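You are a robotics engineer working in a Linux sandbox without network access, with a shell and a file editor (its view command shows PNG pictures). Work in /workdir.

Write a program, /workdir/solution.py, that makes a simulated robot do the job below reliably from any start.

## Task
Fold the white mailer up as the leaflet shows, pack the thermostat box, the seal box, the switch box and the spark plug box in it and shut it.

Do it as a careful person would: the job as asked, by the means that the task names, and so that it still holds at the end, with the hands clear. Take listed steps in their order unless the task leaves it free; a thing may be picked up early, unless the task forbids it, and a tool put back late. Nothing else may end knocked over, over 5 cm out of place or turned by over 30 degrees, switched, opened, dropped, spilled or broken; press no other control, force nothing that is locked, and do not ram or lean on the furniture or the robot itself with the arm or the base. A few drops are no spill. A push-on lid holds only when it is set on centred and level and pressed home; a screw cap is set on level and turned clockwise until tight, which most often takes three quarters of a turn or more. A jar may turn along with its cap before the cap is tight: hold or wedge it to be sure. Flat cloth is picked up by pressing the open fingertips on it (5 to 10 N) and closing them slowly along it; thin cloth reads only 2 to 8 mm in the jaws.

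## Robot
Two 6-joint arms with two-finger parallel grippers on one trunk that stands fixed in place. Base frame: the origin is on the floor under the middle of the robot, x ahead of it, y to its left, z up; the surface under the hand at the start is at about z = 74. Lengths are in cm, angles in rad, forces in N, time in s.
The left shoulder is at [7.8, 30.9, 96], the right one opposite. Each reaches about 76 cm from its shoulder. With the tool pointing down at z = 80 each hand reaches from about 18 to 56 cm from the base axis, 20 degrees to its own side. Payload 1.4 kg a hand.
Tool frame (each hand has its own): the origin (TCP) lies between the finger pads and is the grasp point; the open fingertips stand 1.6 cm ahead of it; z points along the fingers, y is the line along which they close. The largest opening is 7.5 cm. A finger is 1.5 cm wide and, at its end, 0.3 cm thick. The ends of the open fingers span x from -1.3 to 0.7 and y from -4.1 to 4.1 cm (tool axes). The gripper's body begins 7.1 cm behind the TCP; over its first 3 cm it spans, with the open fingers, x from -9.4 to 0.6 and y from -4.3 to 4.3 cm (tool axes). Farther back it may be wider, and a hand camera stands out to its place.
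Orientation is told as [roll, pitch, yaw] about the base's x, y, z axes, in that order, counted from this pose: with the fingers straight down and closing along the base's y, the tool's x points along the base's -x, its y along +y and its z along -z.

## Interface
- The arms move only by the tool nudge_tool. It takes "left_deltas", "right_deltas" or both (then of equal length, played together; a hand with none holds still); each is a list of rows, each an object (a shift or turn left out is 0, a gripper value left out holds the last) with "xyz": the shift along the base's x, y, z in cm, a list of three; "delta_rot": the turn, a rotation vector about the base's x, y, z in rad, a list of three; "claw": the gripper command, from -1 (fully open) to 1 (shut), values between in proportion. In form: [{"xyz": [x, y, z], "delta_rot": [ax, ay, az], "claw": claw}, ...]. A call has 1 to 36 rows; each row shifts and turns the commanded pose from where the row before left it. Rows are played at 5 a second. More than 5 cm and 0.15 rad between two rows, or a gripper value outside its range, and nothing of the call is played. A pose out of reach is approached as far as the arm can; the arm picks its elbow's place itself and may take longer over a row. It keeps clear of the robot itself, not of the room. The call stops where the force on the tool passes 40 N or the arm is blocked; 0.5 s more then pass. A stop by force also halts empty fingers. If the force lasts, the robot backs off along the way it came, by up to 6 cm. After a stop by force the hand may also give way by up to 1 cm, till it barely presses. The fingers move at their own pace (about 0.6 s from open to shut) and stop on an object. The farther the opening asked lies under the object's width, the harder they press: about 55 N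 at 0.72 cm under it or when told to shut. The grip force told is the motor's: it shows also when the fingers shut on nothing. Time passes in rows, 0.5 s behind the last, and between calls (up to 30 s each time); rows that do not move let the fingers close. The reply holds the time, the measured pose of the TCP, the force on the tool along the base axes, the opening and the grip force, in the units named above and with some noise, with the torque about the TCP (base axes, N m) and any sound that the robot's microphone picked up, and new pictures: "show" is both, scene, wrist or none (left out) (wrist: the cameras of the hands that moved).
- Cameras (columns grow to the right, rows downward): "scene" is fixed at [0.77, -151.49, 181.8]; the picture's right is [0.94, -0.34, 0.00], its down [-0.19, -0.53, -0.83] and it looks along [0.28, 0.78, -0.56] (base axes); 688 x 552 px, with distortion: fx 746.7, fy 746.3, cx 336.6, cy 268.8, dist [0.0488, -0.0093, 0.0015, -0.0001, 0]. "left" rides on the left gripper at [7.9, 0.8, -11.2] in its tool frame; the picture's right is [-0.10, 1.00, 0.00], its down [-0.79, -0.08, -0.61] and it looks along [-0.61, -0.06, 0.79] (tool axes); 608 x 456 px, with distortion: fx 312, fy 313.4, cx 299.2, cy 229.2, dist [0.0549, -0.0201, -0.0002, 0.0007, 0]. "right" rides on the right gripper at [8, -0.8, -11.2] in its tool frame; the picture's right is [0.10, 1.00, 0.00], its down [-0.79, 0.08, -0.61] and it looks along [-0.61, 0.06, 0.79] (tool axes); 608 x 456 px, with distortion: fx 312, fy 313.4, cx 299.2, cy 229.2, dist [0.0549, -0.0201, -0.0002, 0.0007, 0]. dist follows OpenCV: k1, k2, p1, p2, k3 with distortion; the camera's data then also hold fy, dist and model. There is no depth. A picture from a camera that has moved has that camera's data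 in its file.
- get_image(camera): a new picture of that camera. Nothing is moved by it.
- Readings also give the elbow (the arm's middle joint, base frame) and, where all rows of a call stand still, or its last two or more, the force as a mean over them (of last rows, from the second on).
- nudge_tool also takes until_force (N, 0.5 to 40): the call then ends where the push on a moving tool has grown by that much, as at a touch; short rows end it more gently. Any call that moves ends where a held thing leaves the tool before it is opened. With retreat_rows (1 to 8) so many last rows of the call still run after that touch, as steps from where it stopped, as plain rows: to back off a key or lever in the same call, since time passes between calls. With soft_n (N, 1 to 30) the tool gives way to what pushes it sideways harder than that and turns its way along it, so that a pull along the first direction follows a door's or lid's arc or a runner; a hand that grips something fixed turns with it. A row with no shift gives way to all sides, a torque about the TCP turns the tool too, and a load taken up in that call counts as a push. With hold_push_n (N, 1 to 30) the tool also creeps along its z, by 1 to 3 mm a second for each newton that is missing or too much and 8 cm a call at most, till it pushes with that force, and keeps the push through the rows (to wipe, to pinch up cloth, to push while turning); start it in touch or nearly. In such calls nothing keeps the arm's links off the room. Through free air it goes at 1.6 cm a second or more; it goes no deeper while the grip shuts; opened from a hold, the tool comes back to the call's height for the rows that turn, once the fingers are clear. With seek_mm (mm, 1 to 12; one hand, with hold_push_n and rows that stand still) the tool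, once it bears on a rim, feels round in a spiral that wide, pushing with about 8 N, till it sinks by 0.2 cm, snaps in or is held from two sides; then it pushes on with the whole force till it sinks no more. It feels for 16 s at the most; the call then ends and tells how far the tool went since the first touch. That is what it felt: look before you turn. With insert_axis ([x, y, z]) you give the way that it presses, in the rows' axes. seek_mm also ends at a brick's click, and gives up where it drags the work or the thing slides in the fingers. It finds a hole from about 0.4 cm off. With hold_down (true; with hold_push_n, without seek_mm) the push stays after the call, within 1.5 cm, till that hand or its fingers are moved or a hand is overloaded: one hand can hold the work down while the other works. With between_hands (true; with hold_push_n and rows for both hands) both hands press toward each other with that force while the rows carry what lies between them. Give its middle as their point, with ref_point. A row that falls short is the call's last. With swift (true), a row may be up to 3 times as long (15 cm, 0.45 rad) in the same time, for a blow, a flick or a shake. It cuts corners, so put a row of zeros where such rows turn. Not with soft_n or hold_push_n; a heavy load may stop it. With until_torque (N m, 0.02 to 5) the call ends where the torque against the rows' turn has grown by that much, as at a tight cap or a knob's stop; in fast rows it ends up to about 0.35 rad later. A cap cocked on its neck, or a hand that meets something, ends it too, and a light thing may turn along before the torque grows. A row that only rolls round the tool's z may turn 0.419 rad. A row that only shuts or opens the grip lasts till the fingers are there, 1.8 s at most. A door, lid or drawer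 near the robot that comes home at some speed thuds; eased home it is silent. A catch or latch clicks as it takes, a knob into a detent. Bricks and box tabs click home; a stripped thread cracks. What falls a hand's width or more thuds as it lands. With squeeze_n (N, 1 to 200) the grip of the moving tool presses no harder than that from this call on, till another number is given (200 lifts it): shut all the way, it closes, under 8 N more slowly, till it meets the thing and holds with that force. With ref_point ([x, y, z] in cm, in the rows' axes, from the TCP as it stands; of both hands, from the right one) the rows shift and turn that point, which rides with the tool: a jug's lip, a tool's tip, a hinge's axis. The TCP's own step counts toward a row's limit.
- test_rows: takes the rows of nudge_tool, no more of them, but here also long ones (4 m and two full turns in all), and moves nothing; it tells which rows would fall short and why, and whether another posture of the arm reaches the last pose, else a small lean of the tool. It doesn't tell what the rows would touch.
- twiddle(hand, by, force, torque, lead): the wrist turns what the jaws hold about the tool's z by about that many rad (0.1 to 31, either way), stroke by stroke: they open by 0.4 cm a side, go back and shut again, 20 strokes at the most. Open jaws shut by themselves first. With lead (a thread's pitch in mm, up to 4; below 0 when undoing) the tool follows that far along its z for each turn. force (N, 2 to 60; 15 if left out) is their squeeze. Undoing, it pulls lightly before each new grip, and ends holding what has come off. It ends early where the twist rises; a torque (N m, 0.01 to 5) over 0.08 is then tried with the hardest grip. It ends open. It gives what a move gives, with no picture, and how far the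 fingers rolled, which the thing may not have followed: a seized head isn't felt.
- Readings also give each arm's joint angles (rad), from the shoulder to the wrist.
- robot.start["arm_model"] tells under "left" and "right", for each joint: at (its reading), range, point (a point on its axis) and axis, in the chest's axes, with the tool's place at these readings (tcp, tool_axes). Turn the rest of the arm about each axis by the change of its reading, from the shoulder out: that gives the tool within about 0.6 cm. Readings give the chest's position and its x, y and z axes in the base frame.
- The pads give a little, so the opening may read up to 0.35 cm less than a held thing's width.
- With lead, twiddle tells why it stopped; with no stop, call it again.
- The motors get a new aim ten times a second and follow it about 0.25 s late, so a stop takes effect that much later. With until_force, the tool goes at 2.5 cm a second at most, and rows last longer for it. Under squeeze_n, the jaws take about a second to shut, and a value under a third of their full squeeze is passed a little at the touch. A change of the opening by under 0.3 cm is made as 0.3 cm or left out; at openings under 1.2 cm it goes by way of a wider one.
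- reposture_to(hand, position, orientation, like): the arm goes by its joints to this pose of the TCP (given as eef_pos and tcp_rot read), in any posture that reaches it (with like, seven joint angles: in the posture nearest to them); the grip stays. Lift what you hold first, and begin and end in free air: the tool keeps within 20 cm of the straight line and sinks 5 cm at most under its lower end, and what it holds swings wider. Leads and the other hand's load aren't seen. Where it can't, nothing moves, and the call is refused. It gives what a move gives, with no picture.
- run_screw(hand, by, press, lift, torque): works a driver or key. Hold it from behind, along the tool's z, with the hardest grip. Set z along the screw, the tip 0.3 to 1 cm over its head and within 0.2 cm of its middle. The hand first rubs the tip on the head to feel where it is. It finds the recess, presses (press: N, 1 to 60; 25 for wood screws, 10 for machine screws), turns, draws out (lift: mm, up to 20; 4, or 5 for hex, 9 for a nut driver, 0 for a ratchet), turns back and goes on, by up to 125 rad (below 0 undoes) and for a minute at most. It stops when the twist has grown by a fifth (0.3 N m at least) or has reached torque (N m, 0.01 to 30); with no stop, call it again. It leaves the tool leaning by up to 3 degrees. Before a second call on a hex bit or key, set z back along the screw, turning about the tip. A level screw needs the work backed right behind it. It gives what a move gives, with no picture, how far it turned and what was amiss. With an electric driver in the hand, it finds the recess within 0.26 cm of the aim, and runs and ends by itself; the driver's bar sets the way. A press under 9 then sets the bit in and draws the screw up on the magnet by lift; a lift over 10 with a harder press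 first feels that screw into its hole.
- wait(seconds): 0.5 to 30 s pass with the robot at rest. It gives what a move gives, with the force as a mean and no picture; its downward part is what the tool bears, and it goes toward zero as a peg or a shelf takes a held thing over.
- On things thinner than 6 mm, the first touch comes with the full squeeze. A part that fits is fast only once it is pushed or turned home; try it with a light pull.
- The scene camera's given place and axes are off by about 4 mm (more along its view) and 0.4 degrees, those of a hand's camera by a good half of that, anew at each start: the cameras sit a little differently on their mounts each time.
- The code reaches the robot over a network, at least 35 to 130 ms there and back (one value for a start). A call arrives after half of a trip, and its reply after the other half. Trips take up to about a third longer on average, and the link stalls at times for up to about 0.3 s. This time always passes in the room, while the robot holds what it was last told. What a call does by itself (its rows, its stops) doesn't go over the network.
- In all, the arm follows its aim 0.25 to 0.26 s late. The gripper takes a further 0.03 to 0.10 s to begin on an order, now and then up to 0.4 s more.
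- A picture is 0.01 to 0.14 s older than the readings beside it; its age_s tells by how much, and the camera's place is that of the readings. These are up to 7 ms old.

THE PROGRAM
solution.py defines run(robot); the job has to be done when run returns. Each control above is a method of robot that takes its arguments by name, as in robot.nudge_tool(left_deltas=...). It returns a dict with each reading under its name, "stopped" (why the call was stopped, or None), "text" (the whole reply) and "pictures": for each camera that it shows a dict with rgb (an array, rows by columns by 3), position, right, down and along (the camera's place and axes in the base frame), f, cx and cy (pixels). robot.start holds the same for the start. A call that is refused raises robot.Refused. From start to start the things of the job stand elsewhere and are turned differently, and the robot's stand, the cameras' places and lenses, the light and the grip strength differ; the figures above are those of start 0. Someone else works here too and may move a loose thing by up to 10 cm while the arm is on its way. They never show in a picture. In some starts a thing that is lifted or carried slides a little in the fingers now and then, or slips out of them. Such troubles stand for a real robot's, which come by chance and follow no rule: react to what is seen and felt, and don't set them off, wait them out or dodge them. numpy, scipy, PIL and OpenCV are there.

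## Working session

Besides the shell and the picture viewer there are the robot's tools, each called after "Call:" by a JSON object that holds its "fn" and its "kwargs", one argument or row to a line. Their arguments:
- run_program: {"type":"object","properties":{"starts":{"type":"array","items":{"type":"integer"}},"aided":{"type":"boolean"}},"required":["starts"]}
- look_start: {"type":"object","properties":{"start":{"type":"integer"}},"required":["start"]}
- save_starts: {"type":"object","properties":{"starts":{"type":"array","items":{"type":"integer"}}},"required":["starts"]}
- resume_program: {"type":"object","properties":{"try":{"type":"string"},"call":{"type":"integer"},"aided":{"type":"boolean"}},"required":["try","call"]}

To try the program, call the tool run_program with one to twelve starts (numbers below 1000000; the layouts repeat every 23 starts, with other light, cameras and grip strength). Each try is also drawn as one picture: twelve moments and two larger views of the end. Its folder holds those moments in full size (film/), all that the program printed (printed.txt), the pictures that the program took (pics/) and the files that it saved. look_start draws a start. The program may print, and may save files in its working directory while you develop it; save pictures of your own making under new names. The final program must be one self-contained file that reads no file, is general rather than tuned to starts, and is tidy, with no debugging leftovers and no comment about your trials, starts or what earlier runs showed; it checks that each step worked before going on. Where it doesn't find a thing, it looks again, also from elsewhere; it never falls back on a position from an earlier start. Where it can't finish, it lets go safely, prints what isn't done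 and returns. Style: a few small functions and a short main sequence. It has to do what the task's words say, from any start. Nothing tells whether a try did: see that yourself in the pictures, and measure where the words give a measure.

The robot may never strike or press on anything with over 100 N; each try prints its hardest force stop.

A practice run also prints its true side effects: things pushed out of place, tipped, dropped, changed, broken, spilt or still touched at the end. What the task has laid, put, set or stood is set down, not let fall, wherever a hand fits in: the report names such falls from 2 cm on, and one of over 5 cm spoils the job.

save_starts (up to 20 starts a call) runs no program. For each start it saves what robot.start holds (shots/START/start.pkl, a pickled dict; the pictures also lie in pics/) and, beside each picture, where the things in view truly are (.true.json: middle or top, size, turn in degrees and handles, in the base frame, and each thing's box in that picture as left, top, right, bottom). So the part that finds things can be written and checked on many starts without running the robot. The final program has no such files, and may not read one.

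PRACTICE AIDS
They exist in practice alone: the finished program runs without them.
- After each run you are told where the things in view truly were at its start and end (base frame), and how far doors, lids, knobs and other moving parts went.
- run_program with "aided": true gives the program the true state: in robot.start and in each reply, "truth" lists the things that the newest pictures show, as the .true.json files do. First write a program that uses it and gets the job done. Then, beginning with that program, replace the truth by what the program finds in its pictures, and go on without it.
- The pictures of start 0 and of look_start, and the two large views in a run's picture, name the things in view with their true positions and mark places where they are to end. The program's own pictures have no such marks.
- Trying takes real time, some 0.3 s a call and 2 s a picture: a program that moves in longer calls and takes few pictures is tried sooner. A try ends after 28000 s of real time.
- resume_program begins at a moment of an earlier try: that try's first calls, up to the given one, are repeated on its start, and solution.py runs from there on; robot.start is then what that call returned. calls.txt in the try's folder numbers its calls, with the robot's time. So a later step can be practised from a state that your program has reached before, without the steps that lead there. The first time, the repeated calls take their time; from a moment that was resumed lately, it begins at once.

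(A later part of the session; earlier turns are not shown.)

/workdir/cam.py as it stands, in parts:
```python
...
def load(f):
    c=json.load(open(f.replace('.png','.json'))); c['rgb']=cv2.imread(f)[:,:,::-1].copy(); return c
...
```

```bash
cd /workdir; cat src/2_arms* | sed -n '95,300p'; C=230 ./LS 061 2 '## 13' | grep -v '^[0-9]* look\|travel' | head -40
```

```text
    def read(self, reply):
        q = np.array(reply[self.name + '_joint angles'])[JOINTS]
        self.backlash = np.clip(self.backlash + (q - self.q) / 0.004, -1, 1)
        self.q, self.opening = q, reply[self.name + '_opening']

    def order(self, q, wrench):
        """The command that holds the soft joints at q against their friction and a load."""
        back, forth = self.friction
        lag = (forth + back + self.running * (forth - back)) / 2
        spring = self.jacobian(q).T @ wrench / STIFFNESS
        return np.clip(q + lag + spring + self.bias, self.low + 0.005, self.high - 0.005)

    def learn_friction(self):
        for j in np.flatnonzero((np.abs(self.travelled) > 0.004) & (np.abs(self.running) == 1)):
            way = int(self.running[j] > 0), j
            self.friction[way] += 0.6 * np.clip(self.ordered[j] - self.q[j] - self.friction[way], -0.01, 0.01)


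def claw(width):
    return float(np.clip(1 - 2 * width / OPEN, -1, 1))


class Step:
    """A pose of the fingertips and what they press with, in a frame that may be mirrored.

    finger (1 or -1) puts that one pad at p; ask is an opening to order in place of w;
    along is the direction in which the arm's own, adapted load acts.
    """

    def __init__(self, base, p, R, push=(0, 0, 0), w=None, finger=0, ask=None, rows=1,
                 twist=(0, 0, 0), along=(0, 0, 0)):
        hand, axes = handedness(base), base[:3, :3]
        pad = R @ V(0, finger * (w or 0) / 2, 0)
        self.T = base @ frame(p - pad, R) @ np.diag([1, hand, 1, 1])
        self.wrench = np.r_[axes @ push, hand * axes @ (np.cross(pad, push) + twist)]
        self.w, self.rows, self.along = w if ask is None else ask, rows, axes @ along


def lifted(step, dz):
    return Step(WORLD, step.T[:3, 3] + V(0, 0, dz), step.T[:3, :3], w=step.w)


def here(arm, **options):
    T = arm.tip(arm.goal)
    return Step(WORLD, T[:3, 3], T[:3, :3], **options)


class Bot:
    """Plays fingertip paths on the two arms."""

    def __init__(self, robot):
        self.robot = robot
        self.left, self.right = self.arms = [Arm(robot.start, name) for name in ('left', 'right')]
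        self.heard, self.retrying = '', False
        self.take(robot.start)

    def other(self, arm):
        return self.left if arm is self.right else self.right

    def take(self, reply):
        self.reply = reply
        self.heard += ' '.join(re.findall(r'heard:.*', reply['text']))
        for arm in self.arms:
            arm.read(reply)

    def travel(self, goals, speed=18):
        """Go through free air by the joints."""
        plans = {}
        for arm, step in goals.items():
            q = arm.solve(step.T)
            if q is None:
                raise Stuck('a pose is out of reach')
            self.regain(arm)
            rows = max(gap(arm.tip(arm.goal), step.T)[0] / speed / 0.2, np.abs(q - arm.goal).max() / 0.12)
            end = np.r_[q, step.wrench, arm.claw if step.w is None else claw(step.w)]
            plans[arm] = np.linspace(np.r_[arm.goal, arm.wrench, arm.claw], end, int(rows) + 3)
        self.play(plans)

    def regain(self, arm):
        """A stop leaves the commanded pose only roughly known: set it anew."""
        with suppress(self.robot.Refused):
            if not arm.in_step:
                self.take(self.robot.reposture_to(
                    hand=arm.name, position=list(arm.command[:3, 3]), like=self.reply[arm.name + '_joint angles'],
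                    orientation=list(Rotation.from_matrix(arm.command[:3, :3] @ DOWN).as_euler('xyz'))))
                arm.in_step = True

    def plan(self, arm, steps, speed):
        """Rows of joint angles, wrench and claw along straight lines."""
        T, q = arm.tip(arm.goal), arm.goal
        rows = [np.r_[q, arm.wrench, arm.claw]]
        for step in steps:
            distance, angle = gap(T, step.T)
            count = max(step.rows, int(np.ceil(max(distance, angle * 22) / (speed * 0.2))))
            first = rows[-1][6:]
            last = np.r_[step.wrench + np.r_[arm.load * step.along, 0, 0, 0],
                         first[-1] if step.w is None else claw(step.w)]
            for share in np.arange(1, count + 1) / count:
                q = arm.ik(between(T, step.T, share), q)
                if q is None:
                    raise Stuck('a pose is out of reach')
                rows.append(np.r_[q, first + (last - first) * share])
            T = step.T
        return np.array(rows)

    def both(self, moves, speed=3, **options):
        self.play({arm: self.plan(arm, steps, speed) for arm, steps in moves.items()}, **options)

    def move(self, arm, *steps, free=False, **options):
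        """free tells that nothing is touched, so what the arm lags is friction."""
        self.both({arm: steps}, **options)
        if free:
            arm.learn_friction()

    def firmly(self, moves, most=10, **options):
        """Move, and make up for what the arms gave way with up to so many newtons."""
        self.both(moves, **options)
        for arm in moves:
            bias = arm.bias + 0.8 * (arm.goal - arm.q)
            force = np.linalg.solve(arm.compliance(), arm.jacobian(arm.q)[:3] @ bias)
            arm.bias = bias * most / max(most, np.linalg.norm(force))

    def play(self, plans, rest=1, **options):
        count = max(len(plan) for plan in plans.values())
        orders = {}
        for arm, plan in plans.items():
            times = np.linspace(0, len(plan) - 1, count)
            plan = np.stack([np.interp(times, np.arange(len(plan)), column) for column in plan.T], 1)
            Q, rows = plan[:, :6], []
            for k in range(1, count):
                change = np.clip((Q[min(k + 1, count - 1)] - Q[k - 1]) / 0.0015, -1, 1)
                arm.running = np.clip(arm.running + change, -1, 1)
                rows.append((arm.order(Q[k], plan[k, 6:12]), plan[k, 12]))
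            orders[arm] = rows + rows[-1:] * rest
            arm.goal, arm.travelled, arm.wrench = Q[-1], Q[-1] - Q[max(0, count - 5)], plan[-1, 6:12]
            arm.ordered, arm.claw = rows[-1]
        self.send(orders, **options)

    def send(self, orders, **options):
        """Turn joint commands into calls of at most 36 rows."""
        done, count = 0, len(next(iter(orders.values())))
        while done < count:
            rows, sources = {arm: [] for arm in orders}, []
            while done < count:
                poses = {arm: arm.chain(order[done][0])[0] for arm, order in orders.items()}
                parts = 1 + int(max(np.max(V(*gap(arm.command, T)) / V(4.8, 0.145)) for arm, T in poses.items()))
                if len(sources) + parts > 36:
                    break
                for arm, T in poses.items():
                    rows[arm] += parts * [{
                        'xyz': list((T - arm.command)[:3, 3] / parts), 'claw': float(orders[arm][done][1]),
                        'delta_rot': list(rotvec(T[:3, :3] @ arm.command[:3, :3].T) / parts)}]
                    arm.command = T
                sources += parts * [done]
                done += 1
            self.take(self.robot.nudge_tool(**{arm.name + '_deltas': rows[arm] for arm in rows}, **options))
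            if self.reply['stopped'] or 'out of reach' in self.reply['text']:
                done = sources[self.stopped_row() - 1]
                for arm in self.arms:
                    orders.setdefault(arm, count * [(arm.ordered, arm.claw)])

    def stopped_row(self):
        """Take over the poses after a stop; only card slipping off the fingers is harmless."""
        why = self.reply['stopped'] or 'the arm fell short'
        for arm in self.arms:
            turn = Rotation.from_euler('xyz', self.reply[arm.name + '_tcp_rot']).as_matrix()
            arm.command, arm.in_step = frame(self.reply[arm.name + '_eef_pos'], turn @ DOWN), False
        slipped = 'left the tool' in why
        if slipped and not any(arm.taken_at for arm in self.arms):
            return int(re.search(r'row (\d+)', why).group(1))
        for arm in self.arms:
            arm.taken_at = None if slipped else arm.taken_at
            arm.goal = arm.ordered = arm.q
            arm.wrench = arm.bias = np.zeros(6)
        raise Stuck(why)

    def settle(self, arm):
        """Nudge the joints that friction has left short of their goal."""
        for _ in range(4):
            error = arm.goal - arm.q
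            short = np.abs(error) > V(1.5, 1.5, 2.5, 5, 5, 10) / 1000
            if not short.any():
                return
            arm.running = np.where(short, np.sign(error), 0)
            arm.ordered = arm.order(np.where(short, arm.goal, arm.q), arm.wrench)
            self.send({arm: 3 * [(arm.ordered, arm.claw)]})
            for j in np.flatnonzero(short):
                arm.friction[int(error[j] > 0), j] += 0.7 * np.clip(arm.goal[j] - arm.q[j], -0.01, 0.01)

    def grip(self, arm, width, squeeze=200):
        arm.claw = claw(width)
        self.send({arm: 2 * [(arm.ordered, arm.claw)]}, squeeze_n=squeeze)

    def wait(self, seconds):
        self.take(self.robot.wait(seconds=seconds))

    def view(self, arm):
        return View(arm, self.robot.get_image(camera=arm.name)['pictures'][arm.name])


## 13 fold the tuck flap (call 509)
511   see l fold_tuck>take_tuck>approach>check_place:832 0.30/0.68 ok err(1.58 4.22 -0.2) sd 0.31 lid 21/2 tuck 47/18 -wing 101/96
STUCK fold_tuck>take_tuck>approach>check_place:834 the mailer is not where it was
512 back_off>let_go:1476 L(-1.4 -0.8 24.2)e(-0.1 -0.0 -0.1)F(3 -4 -2)o5.00
513 back_off>let_go>release>grip L(-1.5 -0.8 24.3)e(-0.2 0.0 -0.0)F(2 -3 -2)o7.00
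514 back_off>let_go:1476 R(-27.9 -12.6 26.6)e(-0.1 -0.1 0.6)F(-2 -0 -2)o0.00
516   see l look:822 0.19/0.87 ok err(-1.33 0.26 0.4) sd 0.18 
517   see r look:822 0.94 ok err(-1.36 0.15 0.3) sd 0.14 -wing 100/96
519   see l fold_tuck>take_tuck>approach>check_place:832 0.29/0.62 ok err(0.45 5.21 7.1) sd 0.42 lid 20/2 tuck 37/18 -wing 103/96
STUCK fold_tuck>take_tuck>approach>check_place:834 the mailer is not where it was
520 back_off>let_go:1476 L(-2.4 0.2 24.3)e(-0.1 0.2 0.0)F(4 -3 -3)o5.00
521 back_off>let_go>release>grip L(-2.6 0.4 24.4)e(-0.3 0.4 0.1)F(3 -2 -2)o7.00
522 back_off>let_go:1476 R(-27.1 -14.6 26.7)e(-0.2 0.3 0.7)F(-1 -0 -0)o0.00
524   see l look:822 0.18/0.87 ok err(-1.20 0.15 0.3) sd 0.18 
525   see r look:822 0.92 ok err(-1.23 0.11 0.1) sd 0.14 
527   see l fold_tuck>take_tuck>approach>check_place:832 0.28/0.67 ok err(-0.75 5.52 18.8) sd 0.47 lid 21/2 tuck 24/18 -wing 103/96
STUCK fold_tuck>take_tuck>approach>check_place:834 the mailer is not where it was
528 back_off>let_go:1476 L(-3.1 0.9 24.3)e(-0.1 0.2 0.0)F(3 -3 -2)o5.00
529 back_off>let_go>release>grip L(-3.1 0.9 24.3)e(-0.1 0.2 0.0)F(3 -1 -1)o7.00
530 back_off>let_go:1476 R(-24.0 -18.7 26.7)e(-0.0 0.3 0.7)F(-1 -1 -0)o0.00
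532   see l look:822 0.19/0.88 ok err(-1.29 0.29 0.4) sd 0.18 
533   see r look:822 0.92 ok err(-1.31 0.19 0.3) sd 0.14 -wing 100/96
535   see l fold_tuck>take_tuck>approach>check_place:832 0.33/0.63 ok err(0.42 5.33 7.0) sd 0.41 lid 20/2 tuck 38/18 -wing 102/96
STUCK fold_tuck>take_tuck>approach>check_place:834 the mailer is not where it was
536 back_off>let_go:1476 L(-2.5 0.2 24.2)e(-0.2 0.1 -0.1)F(2 -2 -1)o5.00
537 back_off>let_go>release>grip L(-2.5 0.2 24.1)e(-0.2 0.1 -0.2)F(3 -3 -1)o7.00
538 back_off>let_go:1476 R(-27.1 -14.4 26.6)e(-0.0 0.4 0.6)F(-1 -1 -1)o0.00
540   see l look:822 0.20/0.87 ok err(-1.24 0.25 0.5) sd 0.18 
541   see r look:822 0.92 ok err(-1.26 0.15 0.3) sd 0.14 -wing 100/96
STUCK  the mailer is not where it was
542 back_off>let_go:1476 L(23.4 -10.7 26.0)e(0.0 -0.1 0.0)F(-1 3 2)o0.00
543 back_off>let_go:1476 R(-23.3 -9.4 26.2)e(0.1 0.5 0.2)F(-2 -0 0)o0.00
END
```

```bash
cd /workdir; C=230 ./LS 061 4 '## 7' | grep  'see \|STUCK' | head -20; grep 'see ' runs/061_start4/log.txt | sed -n '40,52p' | cut -c1-220
```

```text
362   see l check_place:832 0.34/0.58 ok err(9.11 -4.70 2.0) sd 0.29 
STUCK check_place:834 the mailer is not where it was
372   see l look:822 0.25/0.83 ok err(-0.84 0.33 1.0) sd 0.19 tuck 18/14
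373   see r look:822 0.90 ok err(-0.90 0.38 0.7) sd 0.15 
387   see l check_place:832 0.27/0.56 ok err(9.01 -4.51 1.1) sd 0.29 
STUCK check_place:834 the mailer is not where it was
397   see l look:822 0.17/0.82 ok err(-0.74 0.17 1.0) sd 0.19 tuck 18/14
398   see r look:822 0.91 ok err(-0.85 0.30 0.7) sd 0.15 
412   see l check_place:832 0.22/0.55 ok err(8.75 -4.29 0.8) sd 0.29 
STUCK check_place:834 the mailer is not where it was
422   see l look:822 0.16/0.83 ok err(-0.84 0.17 0.9) sd 0.19 
423   see r look:822 0.91 ok err(-0.90 0.25 0.7) sd 0.15 
437   see l check_place:832 0.30/0.57 ok err(8.78 -4.33 1.0) sd 0.29 
STUCK check_place:834 the mailer is not where it was
447   see l look:822 0.17/0.82 ok err(-0.84 0.15 0.9) sd 0.19 
448   see r look:822 0.92 ok err(-0.89 0.29 0.7) sd 0.15 
STUCK  the mailer is not where it was
232   see r fold_side:1301>take_front:1174>approach:842>check_place:832 0.81 ok err(-0.78 0.27 0.6) sd 0.19 cpu 0.1 +front ear 9/-2
238   see l fold_side:1302>check_place:832 0.86 ok err(-0.87 0.25 0.4) sd 0.19 cpu 0.1 
240   see l fold_side:1303>fold_ears:1250>fold_in:1238>approach:842>check_place:832 0.79 ok err(-0.81 0.15 1.8) sd 0.19 cpu 0.1 back 89/84 -front ear -11/-2
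252   see l fold_side:1303>fold_ears:1250>fold_in:1238>approach:842>check_place:832 0.76 ok err(-0.85 0.33 1.3) sd 0.21 cpu 0.1 -front ear -8/-2 -back ear -25/-31
269   see l fold_side:1308>roll:1267>approach:842>check_place:832 0.91 ok err(-1.05 0.44 0.7) sd 0.17 cpu 0.1 -back ear -25/-30
291   see l fold_side:1319>look:822 0.85 ok err(-0.88 0.19 1.2) sd 0.19 cpu 0.1 tuck 19/14
292   see r fold_side:1319>look:822 0.92 ok err(-0.96 0.34 1.1) sd 0.15 cpu 0.1 
294   see l fold_side:1301>take_wall:1200>approach:842>check_place:832 0.53/0.46 ok err(-1.02 0.35 0.9) sd 0.17 cpu 0.2 
298   see r fold_side:1302>check_place:832 0.88 ok err(-1.13 0.29 0.5) sd 0.18 cpu 0.1 
300   see r fold_side:1303>fold_ears:1250>fold_in:1238>approach:842>check_place:832 0.75 ok err(-0.80 0.45 -1.6) sd 0.19 cpu 0.1 +back ear -23/-30
312   see r fold_side:1303>fold_ears:1250>fold_in:1238>approach:842>check_place:832 0.64 ok err(-0.82 0.38 -0.9) sd 0.21 cpu 0.1 
325   see r fold_side:1308>roll:1267>approach:842>check_place:832 0.81 ok err(-1.09 0.32 0.8) sd 0.18 cpu 0.1 
347   see l fold_side:1319>look:822 0.83 ok err(-0.87 0.17 0.9) sd 0.19 cpu 0.1 tuck 18/14
```

```bash
cd /workdir; cat replay.py; CARD=card python3 replay.py 061_start2 511 ; cp /tmp/a.png /tmp/a1.png;  CARD=card python3 replay.py 061_start4 362; python3 -c "
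import cv2,numpy as np
a=cv2.imread('/tmp/a1.png');b=cv2.imread('/tmp/a.png');print(a.shape,b.shape);cv2.imwrite('/tmp/a.png',np.vstack([a,b]))"
```

```text
import sys,pickle,glob,cv2,json,os
import numpy as np
from prog import *
np.set_printoptions(precision=2,suppress=True,linewidth=200)
def records(run):
    out=[]
    with open(run+'/views.pkl','rb') as f:
        while True:
            try: out.append(pickle.load(f))
            except EOFError: return out
def start_of(run): return pickle.load(open(sorted(glob.glob(run+'/ck*.pkl'))[0],'rb'))['start']
def rgb_of(run,r,recs):
    files=sorted(f for f in glob.glob(run+'/pics/*.png') if not f.endswith('scene.png') and not os.path.basename(f).startswith('000'))
    files=files[-len(recs):]
    return cv2.imread(files[[x['n'] for x in recs].index(r['n'])])[:,:,::-1].copy()
def setup(run):
    st=start_of(run);arms=[Arm(st,n) for n in ('left','right')];return arms,Mailer(arms),records(run)
def view_of(run,r,recs,arms,M=None):
    if M is not None:
        M.__dict__.update(pickle.loads(pickle.dumps(r['mailer'])));M.adopt(M.state)
    a=arms[r['arm']=='right'];a.q=r['q'];a.backlash=r['backlash'];rgb=rgb_of(run,r,recs)
    if a.table_tint is None:
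        a.table_tint=next((x['arms'][r['arm']=='right'].get('table_tint') for x in [pickle.load(open(sorted(glob.glob(run+'/ck*.pkl'))[-1],'rb'))]))
        if a.table_tint is None: r0=next(x for x in recs if x['arm']==r['arm']);a.q=r0['q'];View(a,dict(r0['cam'],rgb=rgb_of(run,r0,recs)));a.q=r['q']
    v=View(a,dict(r['cam'],rgb=rgb));v.rgb=rgb;return v
def draw(v,M,boxes=()):
    im=v.rgb[:,:,::-1].copy();v.locate(v.arm.errors)
    for f in M.faces(M.place,v.eye)+[f for b in boxes for f in b.faces(b.place)]:
        P=np.vstack([np.linspace(a,b,6) for a,b in zip(f,np.roll(f,-1,0))])
        cv2.polylines(im,[np.int32(v.pixels(P)*8)],True,(0,0,255),1,cv2.LINE_AA,3)
    return im
if __name__=='__main__':
    run=glob.glob('runs/'+sys.argv[1]+'*')[0];arms,M,recs=setup(run);ims=[]
    for n in map(int,sys.argv[2].split(',')):
        r=next(x for x in recs if x['n']==n);v=view_of(run,r,recs,arms,M);ok=M.update(v);im=draw(v,M)
        cv2.putText(im,'%d %s'%(n,ok),(5,20),0,.7,(0,255,255),2);ims.append(im)
        if 'CARD' in os.environ: ims.append(cv2.cvtColor(np.uint8(np.nan_to_num(np.clip(getattr(v,os.environ['CARD']),0,1)*255,nan=90)),cv2.COLOR_GRAY2BGR))
    k=2 if len(ims)<=4 else 3
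    ims+=[ims[0]*0]*(-len(ims)%k);cv2.imwrite('/tmp/a.png',np.vstack([np.hstack(ims[i:i+k]) for i in range(0,len(ims),k)]))
(456, 1216, 3) (456, 1216, 3)
```

View /tmp/a.png

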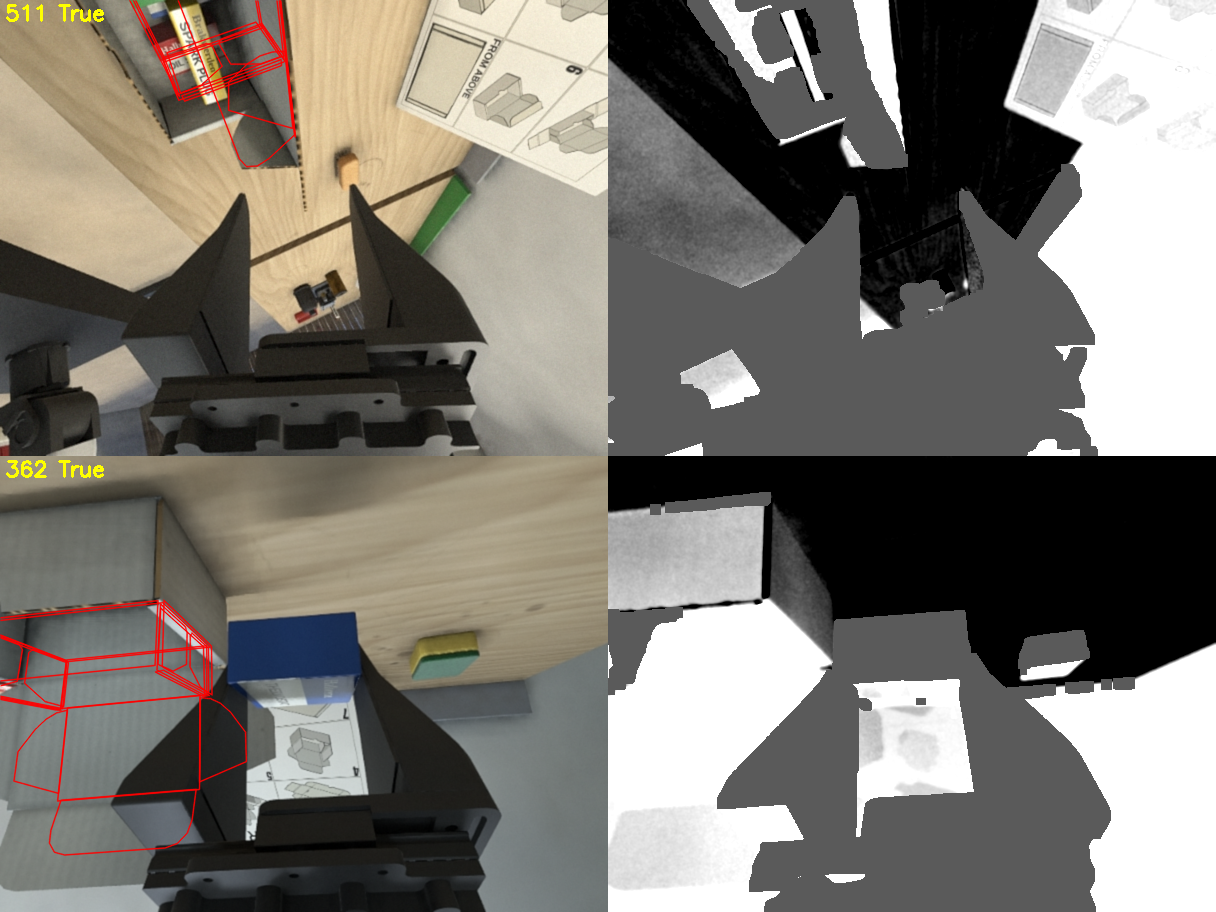

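```bash
cd /workdir; cat ev.py; C=200 ./LS 061 7 '## 2' '## 5' | grep -v 'look\|sweep' | grep 'see \|be=\|##' | head -50
```

```text
import sys,collections
from replay import *
out=collections.defaultdict(list)
for run in sys.argv[1:]:
    run=glob.glob('runs/'+run+'*')[0];arms,M,recs=setup(run)
    for r in recs:
        w=r['where']
        if 'scan' in w or 'pick' in w or r['n']<4 or 'M' not in r['T']: continue
        if 'survey' in w and r['n']%3: continue
        v=view_of(run,r,recs,arms,M)
        t=r['T']['M'][:3];e0=M.place-t;e0[2]=wrap(e0[2])
        if abs(e0[:2]).max()>3: continue
        sh,st,cov=M.fit(v,M.place,M.cov);e=(st[48:51]-t) if st is not None else e0;e[2]=wrap(e[2])
        key='>'.join(x.split(':')[0] for x in w.split('>') if not x.startswith(('approach','position','fold_ears')))
        out[key].append((sh,*e))
for k,a in out.items():
    a=np.array(a);print('%-34s n%3d share min %.2f med %.2f  err %s sd %s'%(k,len(a),a[:,0].min(),np.median(a[:,0]),a[:,1:].mean(0),a[:,1:].std(0)))
## 2 fold the back wall (call 166)
168   see r peel>approach>check_place:832 0.80 ok err(-0.35 -0.17 -1.1) sd 0.17 
180   see r peel>approach>check_place:832 0.83 ok err(-0.19 -0.53 -0.1) sd 0.17 
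193   see l approach>check_place:832 0.83 ok err(-0.47 -0.27 -1.1) sd 0.25 
196   see r slide_under>approach>check_place:832 0.83 ok err(-0.37 -0.66 -0.6) sd 0.20 
212 fold_back:1122 R(0.5 27.2 13.8)e(0.5 0.1 -0.3)F(1 0 -1)o0.00 | Lid=-2 Rbe=-31 Lbe=-31 B=92 
## 3 fold the front wall (call 216)
218   see r approach>check_place:832 0.86 ok err(-0.24 -0.52 -0.8) sd 0.18 
223   see l slide_under>approach>check_place:832 0.76 ok err(-0.27 -0.54 -0.9) sd 0.21 
## 4 fold the first side (call 239)
241   see r take_front>approach>check_place:832 0.89 ok err(-0.04 -0.61 -0.8) sd 0.18 
247   see l check_place:832 0.91 ok err(-0.42 -0.60 -1.6) sd 0.18 
249   see l fold_ears>fold_in>approach>check_place:832 0.60 ok err(-0.07 -0.64 -0.2) sd 0.19 +back ear -27/-31 -front ear -13/-5
261   see l fold_ears>fold_in>approach>check_place:832 0.78 ok err(-0.12 -0.57 -0.7) sd 0.21 -front ear -12/-5 -back ear -25/-31
262 fold_ears>fold_in:1239 L(12.1 8.3 2.6)e(0.9 -0.1 -0.4)F(4 -3 2)o0.00 | Lbe=-41 
273 brace:1223 L(6.5 6.4 2.7)e(0.5 1.2 -0.3)F(3 8 -1)o0.00 | Lbe=-140 B=96 
274 unbrace:1227 L(15.1 7.6 7.7)e(0.1 0.8 0.7)F(-1 -8 2)o0.00 | Lbe=-72 B=92 
276   see l roll>approach>check_place:832 0.90 ok err(-0.22 -0.47 -0.7) sd 0.16 +back ear 88/-72 -back ear -25/-31
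## 5 turn to the other side (call 299)
```

```bash
cd /workdir; C=200 ./LS 061 7 '^259 ' '^276 ' ;  C=200 ./LS 061 8 '## 4' '## 5' | grep -A14 'see . fold_ears' | tail -16; python3 replay.py 061_start7 261,276
```

```text
259 fold_ears>fold_in:1241 L(17.7 -0.2 3.2)e(0.2 0.4 -0.0)F(-0 -3 1)o0.00 | Lfe=88 
260 fold_ears>fold_in>approach>travel L(18.4 8.7 3.1)e(0.2 0.3 0.1)F(-1 -4 1)o0.00
261   see l fold_ears>fold_in>approach>check_place:832 0.78 ok err(-0.12 -0.57 -0.7) sd 0.21 -front ear -12/-5 -back ear -25/-31
262 fold_ears>fold_in:1239 L(12.1 8.3 2.6)e(0.9 -0.1 -0.4)F(4 -3 2)o0.00 | Lbe=-41 
263 fold_ears>fold_in>sweep L(12.3 6.9 2.6)e(0.6 -0.2 -0.4)F(0 4 -2)o0.00 | Lbe=-32 
264 fold_ears>fold_in>sweep L(11.8 4.0 3.0)e(-0.4 -1.0 -0.3)F(0 3 -2)o0.00
265 fold_ears>fold_in>sweep L(10.6 1.7 3.4)e(-0.3 -0.7 0.0)F(1 3 -2)o0.00
266 fold_ears>fold_in>sweep L(8.3 1.0 3.4)e(-0.3 -0.7 -0.1)F(1 1 2)o0.00
267 fold_ears>fold_in>sweep L(6.1 2.2 3.7)e(-0.5 -0.0 0.2)F(2 -2 2)o0.00
268 fold_ears>fold_in>sweep L(5.1 3.1 3.5)e(-0.4 -0.2 0.2)F(2 -2 2)o0.00
269 fold_ears>fold_in>sweep>wait
270 fold_ears>fold_in:1241 L(17.7 0.9 3.6)e(0.2 0.0 0.1)F(-1 1 -3)o0.00 | Lfe=78 
271 fold_ears:1252 L(12.2 0.5 3.5)e(0.2 0.5 0.0)F(-0 -0 -1)o4.00 | Lfe=88 
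272 brace>travel L(16.2 7.1 6.2)e(0.2 0.3 0.2)F(-2 -7 2)o0.00
273 brace:1223 L(6.5 6.4 2.7)e(0.5 1.2 -0.3)F(3 8 -1)o0.00 | Lbe=-140 B=96 
274 unbrace:1227 L(15.1 7.6 7.7)e(0.1 0.8 0.7)F(-1 -8 2)o0.00 | Lbe=-72 B=92 
275 roll>approach>travel L(26.0 -1.2 6.9)e(0.2 -0.2 -0.3)F(1 4 -1)o0.00
276   see l roll>approach>check_place:832 0.90 ok err(-0.22 -0.47 -0.7) sd 0.16 +back ear 88/-72 -back ear -25/-31
289 fold_ears>fold_in>approach>travel R(17.8 8.6 2.9)e(-0.0 -0.1 -0.1)F(-2 -2 0)o0.00
290   see r fold_ears>fold_in>approach>check_place:832 0.77 ok err(-0.84 0.08 0.8) sd 0.20 tuck 20/14 +front ear 87/92 -back ear -40/-35
291 fold_ears>fold_in:1239 R(11.8 8.9 2.6)e(0.9 0.1 -0.4)F(3 -1 1)o0.00
292 fold_ears>fold_in>sweep R(12.2 8.4 3.1)e(0.6 1.0 0.1)F(1 5 -1)o0.00 | B=92 Rbe=-32 
293 fold_ears>fold_in>sweep R(12.7 6.4 3.1)e(0.6 0.3 -0.1)F(2 4 -2)o0.00 | B=100 Rbe=-13 
294 fold_ears>fold_in>sweep R(12.3 4.1 3.0)e(0.2 -0.4 -0.3)F(2 3 -2)o0.00 | Rbe=14 
295 fold_ears>fold_in>sweep R(12.5 3.5 3.0)e(1.3 0.7 -0.4)F(4 5 -3)o0.00 | Rbe=21 
296 fold_ears>fold_in>sweep R(10.7 1.9 3.3)e(-0.1 -0.5 -0.1)F(2 4 -3)o0.00 | B=93 Rbe=60 
297 fold_ears>fold_in>sweep R(8.0 1.2 3.7)e(-0.8 -0.5 0.3)F(1 2 -1)o0.00 | B=88 Rbe=103 
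298 fold_ears>fold_in>sweep R(6.1 2.5 3.7)e(-0.3 0.1 0.3)F(2 -3 1)o0.00 | B=79 Rbe=130 
299 fold_ears>fold_in>sweep R(5.5 3.2 3.2)e(0.0 -0.1 -0.1)F(2 -3 2)o0.00 | Rbe=145 
300 fold_ears>fold_in>sweep>wait
301 fold_ears>fold_in:1241 R(17.7 1.4 3.7)e(0.2 0.5 0.2)F(0 3 -3)o0.00 | Rfe=87 Rbe=83 
302 fold_ears:1252 R(12.0 0.3 3.5)e(-0.0 0.3 -0.0)F(-0 0 -2)o3.99 | Rfe=92 
303 brace>travel R(15.9 6.9 6.1)e(-0.1 0.1 0.1)F(-0 -7 1)o0.00
304 brace:1223 R(6.0 5.6 2.9)e(-0.0 0.4 -0.1)F(1 6 -2)o0.00 | B=93 
```

View /tmp/a.png

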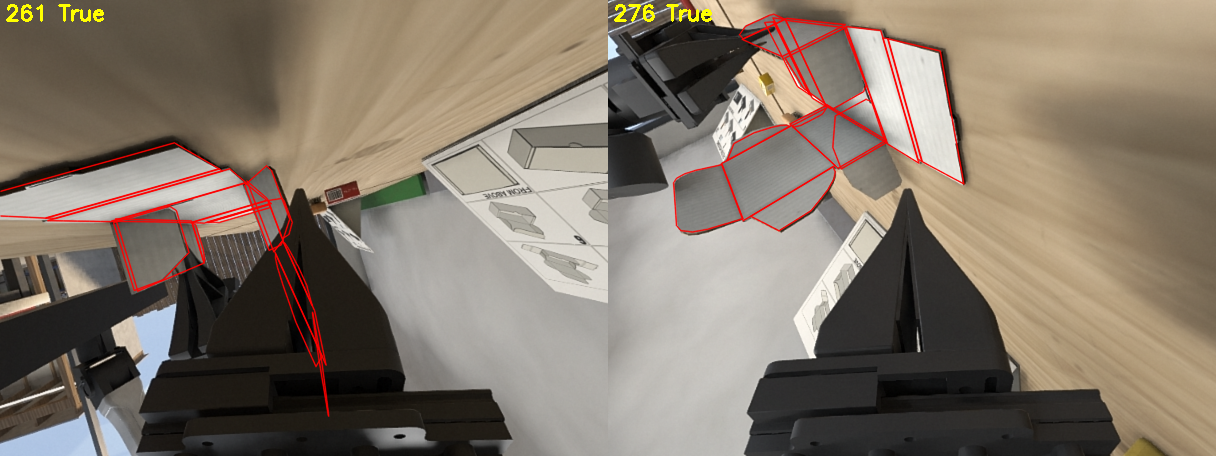

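```bash
cd /workdir; for s in 5 8 9; do W=400 ./L 061 $s '## 14' | grep 'follow\|shut:146[0-9] \|JUDGE\|NOT' | sed -E 's/ (thermo|seal|switch)\([^)]*\)//g; s/ R\([^|]*\|/ |/; s/>>.*row ([0-9]+).*/>>r\1/; s/shut:[0-9]+>follow:[0-9]+/f/' | cut -c1-150; echo; done
```

```text
594 f L(-0.2 4.6 17.2)e(-0.2 -0.2 0.8)F(-1 5 4)o4.40 | T=67 
595 f L(-0.1 4.3 16.3)e(-0.1 -0.2 0.9)F(-1 2 5)o4.40 | T=83 
596 f L(-0.1 3.7 15.1)e(-0.1 -0.1 0.6)F(-0 4 7)o4.40 | T=107 Lid=9 
597 f L(-0.1 3.1 14.4)e(-0.1 0.1 0.2)F(-0 3 6)o4.12 | T=116 
598 f L(-0.1 1.5 12.8)e(-0.1 -0.3 -1.0)F(-2 3 3)o3.85 | T=124 Lid=12 
599 f L(0.2 0.2 12.5)e(0.2 -0.1 -0.3)F(-2 4 4)o3.85 | M(41.0 1.0 -92 z0.1 t0) spark(41.7 -1.6 88 z4.0 t0) Lid=18 
600 f L(0.1 -1.0 11.1)e(0.1 0.2 0.2)F(-1 2 5)o3.90 | Lid=30 
601 f L(0.0 -1.9 9.4)e(0.0 0.1 0.0)F(-1 2 3)o4.40 | Lid=43 
602 f L(-0.0 -1.7 8.2)e(-0.0 0.5 -0.1)F(1 -0 6)o3.65 | T=138 Lid=52 
603 f L(0.0 -1.5 8.2)e(0.0 1.1 0.7)F(0 -0 3)o4.10 | M(40.7 1.0 -92 z0.1 t0) T=135 >>r4
604 f L(-0.1 -1.6 8.1)e(0.1 1.2 0.6)F(2 -4 6)o4.10 R(-0.2 5.4 2.3)e(-0.2 -0.4 -0.7)F(-1 -4 0)o0.00
605 f L(-0.3 -1.9 7.8)e(-0.3 1.2 0.7)F(1 -1 3)o3.75 | spark(41.4 -1.7 88 z4.0 t0) T=139 Lid=59 >>r2
606 f L(-0.2 -2.0 7.6)e(-0.2 1.0 0.4)F(3 -4 7)o3.77 R(-0.1 6.0 2.9)e(-0.0 0.1 -0.0)F(1 -3 -2)o0.00
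607 f L(-0.3 -3.0 7.2)e(-0.3 0.8 0.1)F(1 -1 6)o5.30 | T=117 Lid=68 
608 f L(-0.3 -3.2 7.0)e(-0.3 1.1 1.2)F(3 -2 10)o5.35 R(0.2 6.2 3.5)e(0.2 0.4 0.5)F(2 6 -2)o0.00
609 shut:1462 L(0.0 -3.9 14.5)e(0.0 0.4 -0.2)F(-1 -0 -2)o5.22 | T=81 Lid=43 
  JUDGE lid 91 -> 50 true 43.3
NOT OK shut the lid
622 f L(-0.1 -1.9 12.6)e(-0.1 0.1 0.1)F(-1 0 3)o4.90 R(-0.1 5.8 2.9)e(-0.1 0.0 -0.1)F(0 6 -3)o0.00
623 f L(-0.1 -1.9 11.7)e(-0.1 -0.4 0.1)F(-0 -1 2)o4.90 | T=92 Lid=46 
624 f L(-0.1 -1.7 10.5)e(-0.1 -0.3 -0.1)F(-1 -0 3)o4.90 | T=104 Lid=52 
625 f L(-0.2 -2.0 9.8)e(-0.2 -0.2 -0.1)F(0 -1 3)o4.62 | T=108 Lid=56 
626 f L(0.2 -2.5 8.7)e(0.2 -0.5 -0.7)F(0 -1 3)o4.30 | Lid=59 
627 f L(0.2 -2.4 8.2)e(0.2 -0.2 -0.1)F(-0 -1 3)o4.65 | Lid=62 
628 f L(0.2 -1.9 7.8)e(0.2 0.8 0.3)F(3 -5 3)o4.10 | T=116 Lid=65 
629 f L(-0.3 -1.9 7.8)e(-0.3 1.1 0.7)F(0 -0 0)o3.83 | M(40.6 0.7 -91 z0.1 t0) spark(41.4 -1.9 89 z4.0 t0) T=121 >>r4
630 f L(-0.3 -2.0 7.7)e(-0.3 1.1 0.6)F(2 -2 3)o3.50 | T=126 
631 f L(-0.3 -2.5 7.5)e(-0.3 1.2 0.4)F(1 -2 3)o5.25 | T=104 Lid=69 
632 f L(-0.1 -3.5 6.2)e(-0.1 0.8 0.3)F(2 -2 4)o5.25 | M(40.1 0.9 -90 z0.1 t0) spark(41.0 -1.7 89 z4.0 t0) T=93 Lid=86 
633 shut:1462 L(-0.0 -3.8 14.4)e(-0.0 0.4 -0.3)F(-0 -0 -2)o5.22 | T=88 Lid=91 

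579 f L(-0.1 4.9 17.3)e(-0.1 0.1 1.0)F(-3 5 4)o4.41 | T=69 
580 f L(-0.2 4.5 16.3)e(-0.2 0.0 0.9)F(-1 3 6)o4.41 | T=90 
581 f L(-0.3 4.1 15.4)e(-0.3 0.3 1.0)F(-1 4 7)o4.41 | Lid=3 T=108 
582 f L(-0.1 2.5 14.3)e(-0.1 -0.5 0.0)F(-1 4 7)o4.11 | Lid=11 T=116 
583 f L(-0.1 0.6 13.1)e(-0.1 -1.2 -0.7)F(-2 4 5)o3.84 | B=91 Lid=15 
584 f L(0.1 -0.3 12.5)e(0.1 -0.5 -0.3)F(-3 2 6)o3.87 | Lid=22 
585 f L(0.1 -1.2 10.9)e(0.1 0.0 -0.1)F(-0 -0 5)o3.99 | M(42.6 -0.9 -90 z0.1 t0) spark(42.6 -3.7 -92 z4.0 t0) Lid=38 
586 f L(0.2 -1.8 9.5)e(0.2 0.2 0.1)F(-1 -1 7)o4.35 | spark(42.6 -3.7 -92 z4.1 t3) Lid=47 
587 f L(0.2 -1.8 7.8)e(0.2 0.3 -0.5)F(1 -2 7)o4.44 | spark(42.6 -4.6 -90 z4.8 t31) Lid=60 T=122 Rw=90 
588 f L(-0.0 -1.5 8.0)e(-0.0 1.1 0.4)F(3 -5 5)o4.20 | spark(42.8 -4.7 -90 z4.7 t28) T=125 
589 f L(-0.4 -1.7 8.0)e(-0.4 1.3 0.9)F(0 -1 3)o3.84 | spark(42.8 -4.7 -90 z4.7 t30) T=130 >>r2
590 f L(-0.4 -1.7 8.1)e(-0.4 1.3 0.9)F(2 -1 2)o3.84 |  >>r3
591 f L(-0.3 -1.7 7.9)e(-0.3 1.3 0.7)F(0 -0 6)o3.63 | T=134 
592 f L(-0.4 -2.2 7.7)e(-0.4 1.5 0.7)F(2 -2 6)o5.04 | T=115 
593 f L(-0.5 -2.6 7.7)e(-0.5 1.7 1.8)F(3 -2 12)o5.04 R(0.0 5.6 1.7)e(0.0 -0.2 -1.3)F(-1 -5 1)o0.00
594 shut:1462 L(0.2 -4.2 14.9)e(0.2 0.1 0.2)F(0 0 -2)o5.22 | M(41.9 -0.9 -90 z0.1 t0) spark(42.0 -4.0 -91 z4.0 t0) Lid=37 T=78 
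  JUDGE lid 90 -> 40 true 36.7
  JUDGE tuck 90 -> 80 true 77.5
NOT OK shut the lid
607 f L(-0.2 -1.8 13.1)e(-0.2 -0.4 -0.1)F(-0 -1 3)o4.71 | T=82 
608 f L(-0.2 -1.4 12.4)e(-0.2 -0.3 0.0)F(-0 -2 3)o4.71 | T=97 
609 f L(-0.2 -1.1 11.4)e(-0.2 -0.1 0.1)F(-1 -2 3)o4.71 | Lid=42 T=109 
610 f L(0.0 -1.4 10.4)e(0.0 0.1 -0.2)F(-2 0 2)o4.71 | Lid=47 T=112 
611 f L(0.1 -2.3 9.3)e(0.1 -0.3 -0.2)F(-3 2 1)o4.26 | Lid=54 
612 f L(0.4 -2.4 8.0)e(0.4 -0.3 -0.3)F(1 -1 4)o4.53 | Lid=63 T=108 
613 f L(0.3 -2.3 7.9)e(0.3 0.4 0.4)F(4 -5 4)o4.17 | T=113 
614 f L(0.1 -2.7 7.2)e(0.1 0.3 0.1)F(3 -5 4)o3.75 | M(41.6 -0.9 -91 z0.1 t0) spark(41.7 -3.9 -92 z4.0 t0) Lid=73 T=117 
615 f L(-0.1 -2.9 7.3)e(-0.1 0.8 0.2)F(3 -3 3)o5.16 | T=103 
616 f L(-0.2 -3.3 6.1)e(-0.2 1.0 0.3)F(3 -3 4)o5.16 | Lid=87 T=93 
617 shut:1462 L(-0.0 -4.1 14.9)e(-0.0 0.2 0.2)F(1 0 -1)o5.16 | Lid=91 T=88 

593 f L(-0.2 5.0 17.2)e(-0.2 0.2 0.9)F(-2 6 3)o4.36 | Lid=4 T=60 
594 f L(-0.2 4.6 16.5)e(-0.2 0.1 1.1)F(-2 5 6)o4.36 | T=78 
595 f L(-0.2 3.6 15.4)e(-0.2 -0.2 1.0)F(-1 3 8)o4.36 | Lid=11 T=95 
596 f L(-0.2 2.6 14.6)e(-0.2 -0.4 0.4)F(-1 2 7)o4.09 | Lid=17 T=108 
597 f L(-0.1 0.5 12.5)e(-0.1 -1.3 -1.4)F(-2 4 4)o3.80 | Lid=23 T=118 
598 f L(0.0 0.2 12.2)e(0.0 -0.1 -0.6)F(-2 3 3)o3.80 R(0.3 6.5 4.1)e(0.3 0.7 1.1)F(-2 -5 1)o0.00
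599 f L(0.1 -0.6 11.2)e(0.1 0.7 0.2)F(-2 2 1)o3.92 | Lid=31 T=124 
600 f L(0.1 -1.4 9.8)e(0.1 0.6 0.4)F(-2 1 5)o4.28 | Lid=41 
601 f L(-0.0 -1.8 8.4)e(-0.0 0.4 0.1)F(2 -0 6)o4.37 | spark(41.6 -3.4 -92 z4.3 t13) Lid=53 Rw=92 
602 f L(0.2 -2.0 7.7)e(0.2 0.6 0.2)F(-0 -1 3)o4.12 | M(41.1 0.0 -92 z0.1 t0) spark(41.6 -3.7 -92 z4.4 t28) Lid=62 >>r4
603 f L(-0.1 -2.1 7.7)e(0.2 0.6 0.1)F(2 -4 5)o4.12 R(-0.0 5.6 2.3)e(-0.1 -0.2 -0.6)F(-1 -7 1)o0.00
604 f L(-0.4 -1.9 7.8)e(-0.4 1.1 0.7)F(0 -1 2)o3.56 | T=134 >>r3
605 f L(-0.3 -2.0 7.7)e(-0.3 1.0 0.5)F(1 -3 7)o3.56 R(0.0 6.1 3.0)e(-0.1 0.3 0.0)F(-0 -3 0)o0.00
606 f L(-0.3 -2.5 7.6)e(-0.3 1.2 0.6)F(2 -1 6)o5.24 | Rw=88 T=109 
607 f L(-0.4 -2.8 7.6)e(-0.4 1.5 1.8)F(3 -3 14)o5.22 | spark(41.6 -3.8 -90 z4.3 t28) 
608 shut:1462 L(0.5 -4.2 14.3)e(0.5 0.1 -0.3)F(0 0 -2)o5.17 | M(40.5 0.0 -91 z0.1 t0) spark(41.1 -3.1 -90 z4.0 t0) Lid=38 T=76 
  JUDGE lid 91 -> 40 true 38.2
NOT OK shut the lid
621 f L(0.0 -1.6 13.3)e(0.0 -0.1 0.2)F(-0 -1 2)o4.81 R(-0.3 6.1 2.6)e(-0.3 0.3 -0.4)F(0 6 -2)o0.00
622 f L(-0.0 -1.4 12.1)e(-0.0 -0.3 -0.1)F(0 -1 3)o4.81 | T=93 
623 f L(-0.2 -1.3 11.3)e(-0.2 -0.3 0.2)F(1 -2 3)o4.81 | Lid=45 T=104 
624 f L(-0.1 -1.6 10.4)e(-0.1 -0.1 -0.1)F(-1 0 2)o4.52 | Lid=51 T=107 
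625 f L(0.1 -2.5 9.1)e(0.1 -0.5 -0.3)F(-2 2 2)o4.25 | Lid=58 T=102 
626 f L(0.1 -2.5 8.5)e(0.1 -0.3 0.2)F(2 -3 11)o4.57 R(0.1 5.9 3.6)e(0.1 0.1 0.6)F(-1 -3 -1)o0.00
627 f L(0.2 -2.2 7.3)e(0.2 0.5 -0.2)F(3 -5 3)o4.19 | Lid=70 T=110 
628 f L(-0.2 -2.2 7.4)e(-0.2 0.8 0.2)F(2 -3 4)o3.60 | T=118 
629 f L(-0.2 -2.6 7.4)e(-0.2 1.1 0.4)F(2 -3 3)o5.22 | T=104 
630 f L(-0.0 -3.5 6.1)e(-0.0 0.8 0.3)F(2 -2 4)o5.24 | M(40.1 0.1 -90 z0.1 t0) spark(40.7 -3.1 -89 z4.0 t0) Lid=86 T=93 
631 shut:1462 L(0.3 -4.1 14.6)e(0.3 0.2 -0.1)F(0 -0 -2)o5.20 | Lid=91 T=88 
```

```bash
cd /workdir; cat > inb.py <<'E'
import sys,glob,pickle,numpy as np
for d in sorted(sum([glob.glob('runs/%s_start*'%r) for r in sys.argv[1:]],[])):
    try: T=pickle.load(open(d+'/ck11.pkl','rb'))['T']
    except Exception: continue
    M=T['M'];a=np.radians(M[2]);R=np.array([[np.cos(a),np.sin(a)],[-np.sin(a),np.cos(a)]]);o=''
    for k in ('thermo','switch','seal','spark'):
        p=R@(T[k][:2]-M[:2]);o+='  %s %5.1f %4.1f %3.0f z%.1f t%.0f'%(k[:3],*p,(T[k][2]-M[2]+45)%90-45,*T[k][3:])
    try: T=pickle.load(open(d+'/ck14.pkl','rb'))['T'];o+='  w %.0f %.0f T %.0f'%(T['Lw'],T['Rw'],T['T'])
    except Exception: pass
    print(d[5:].ljust(12),o)
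E
python3 inb.py 05? 061; sed -n '/^THICK/,/^def /p' src/1_base.py | head -50; W=400 ./L 061 9 '## 10' '## 11' | grep -v 'scan\|see ' | sed -E 's/ (thermo|switch)\([^)]*\)//g' | cut -c1-170
```

```text
054_start14    the  -3.0  0.8   1 z1.6 t0  swi   3.0  1.1   0 z1.6 t0  sea  -4.3  0.8  -1 z3.8 t0  spa   3.1  0.8   0 z4.0 t0
055_start14    the  -3.0  0.8   1 z1.6 t0  swi   3.0  1.1   0 z1.6 t0  sea  -4.3  0.8  -1 z3.8 t0  spa   3.1  0.8   0 z4.0 t0  w 98 86 T 52
058_start5     the  -3.1  0.4   1 z1.6 t0  swi   3.2  0.4   1 z1.6 t0  sea  -4.1  0.5   1 z3.8 t0  spa   2.8  0.6   0 z4.0 t0
059_start0     the  -3.0  0.5  -1 z1.6 t0  swi   2.8  0.7   1 z1.6 t0  sea  -4.1  0.8  -1 z3.8 t0  spa   3.2  0.3  -1 z4.0 t0  w 92 96 T 50
059_start1     the  -3.3  0.9   0 z1.6 t0  swi   3.1  0.2   2 z1.6 t0  sea  -4.3  0.8  -1 z3.8 t0  spa   3.6  0.2   0 z4.0 t0  w 100 93 T 52
059_start3     the  -3.0  1.1   1 z1.6 t0  swi   3.0 -0.3   1 z1.6 t0  sea  -4.3  1.0   0 z3.8 t0  spa   2.6  0.5  -1 z4.0 t0  w 94 97 T 51
059_start6     the  -3.4 -0.0   3 z1.6 t0  swi   2.8  0.4   2 z1.6 t0  sea  -4.5  0.6   1 z3.8 t0  spa   2.6 -0.0   0 z4.0 t0  w 91 91 T 48
061_start2     the  -3.1  1.2   1 z1.6 t0  swi   2.9  0.5   3 z1.6 t0  sea  -4.3  0.6   0 z3.8 t0  spa   2.5  0.9  -1 z4.0 t0
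061_start5     the  -3.1  0.8   0 z1.6 t0  swi   2.8  0.5   0 z1.6 t0  sea  -4.1  0.6   0 z3.8 t0  spa   2.6  0.6  -1 z4.0 t0  w 96 96 T 50
061_start7     the  -3.2  0.1   1 z1.6 t0  swi   2.9  1.1   0 z1.6 t0  sea  -4.2  0.6   0 z3.8 t0  spa   3.0  0.9   0 z4.0 t0  w 89 88 T 52
061_start8     the  -3.0  0.5  -1 z1.6 t0  swi   3.1  0.9   1 z1.6 t0  sea  -4.1  0.4  -1 z3.8 t0  spa   2.8  0.3  -2 z4.0 t0  w 94 99 T 51
061_start9     the  -3.0  0.3   0 z1.6 t0  swi   2.7  1.0   0 z1.6 t0  sea  -4.4  0.0   0 z3.8 t0  spa   3.1  0.5  -2 z4.0 t0  w 90 98 T 49
THICK = 0.3
HINGES = {name: frame([*p, THICK / 2], Rz(heading)) for name, (_, p, heading, _) in PANELS.items()}


def folded(angles):
## 10 pack the spark plug box (call 490)
496   box spark  find:868 NO err(-0.49 1.52 0)
505   box spark  find:871 ok err(-0.46 0.03 -2)
506 pick:901>travel R(-27.8 13.8 9.0)e(-0.1 -0.0 0.0)F(-0 -6 0)o7.45
507   box spark  pick:902 ok err(-0.12 0.21 -2)
508 pick:904 R(-27.2 16.9 1.1)e(0.2 0.4 0.3)F(-0 1 1)o4.88
509 pick:905>grip R(-27.4 17.0 1.1)e(0.1 0.4 0.3)F(-0 1 4)o2.25 | spark(57.1 -27.4 -178 z1.2 t0) 
510 pick:909>rise R(-27.4 16.9 5.2)e(0.1 0.3 0.2)F(-1 -0 -1)o2.25 | spark(56.9 -27.4 -178 z5.2 t0) 
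511 travel R(21.0 -3.8 5.4)e(0.0 0.2 0.4)F(-0 3 -1)o2.25 | spark(37.1 -21.2 -92 z5.4 t18) 
512 pack:1359 R(15.1 -3.9 9.9)e(0.1 0.1 0.4)F(-0 0 -3)o2.25 | spark(36.9 -15.1 -92 z9.9 t18) 
514 pack:1361 R(2.9 0.3 4.4)e(-0.0 -0.2 -0.1)F(-0 0 1)o2.25 | spark(41.0 -3.0 -92 z4.4 t17) 
518 pack:1363 R(2.6 0.4 4.3)e(0.3 -0.1 0.4)F(4 -4 5)o2.25 | spark(41.3 -2.9 -93 z4.3 t17) 
519 release:915>grip R(2.7 0.5 4.4)e(0.4 -0.1 0.5)F(-1 -0 0)o3.35 | spark(41.6 -2.9 -93 z4.0 t0) 
520 pack:1365 R(8.1 -5.4 12.6)e(-0.2 0.6 0.6)F(-3 2 1)o3.35
## 11 fold the left wing (call 523)
```

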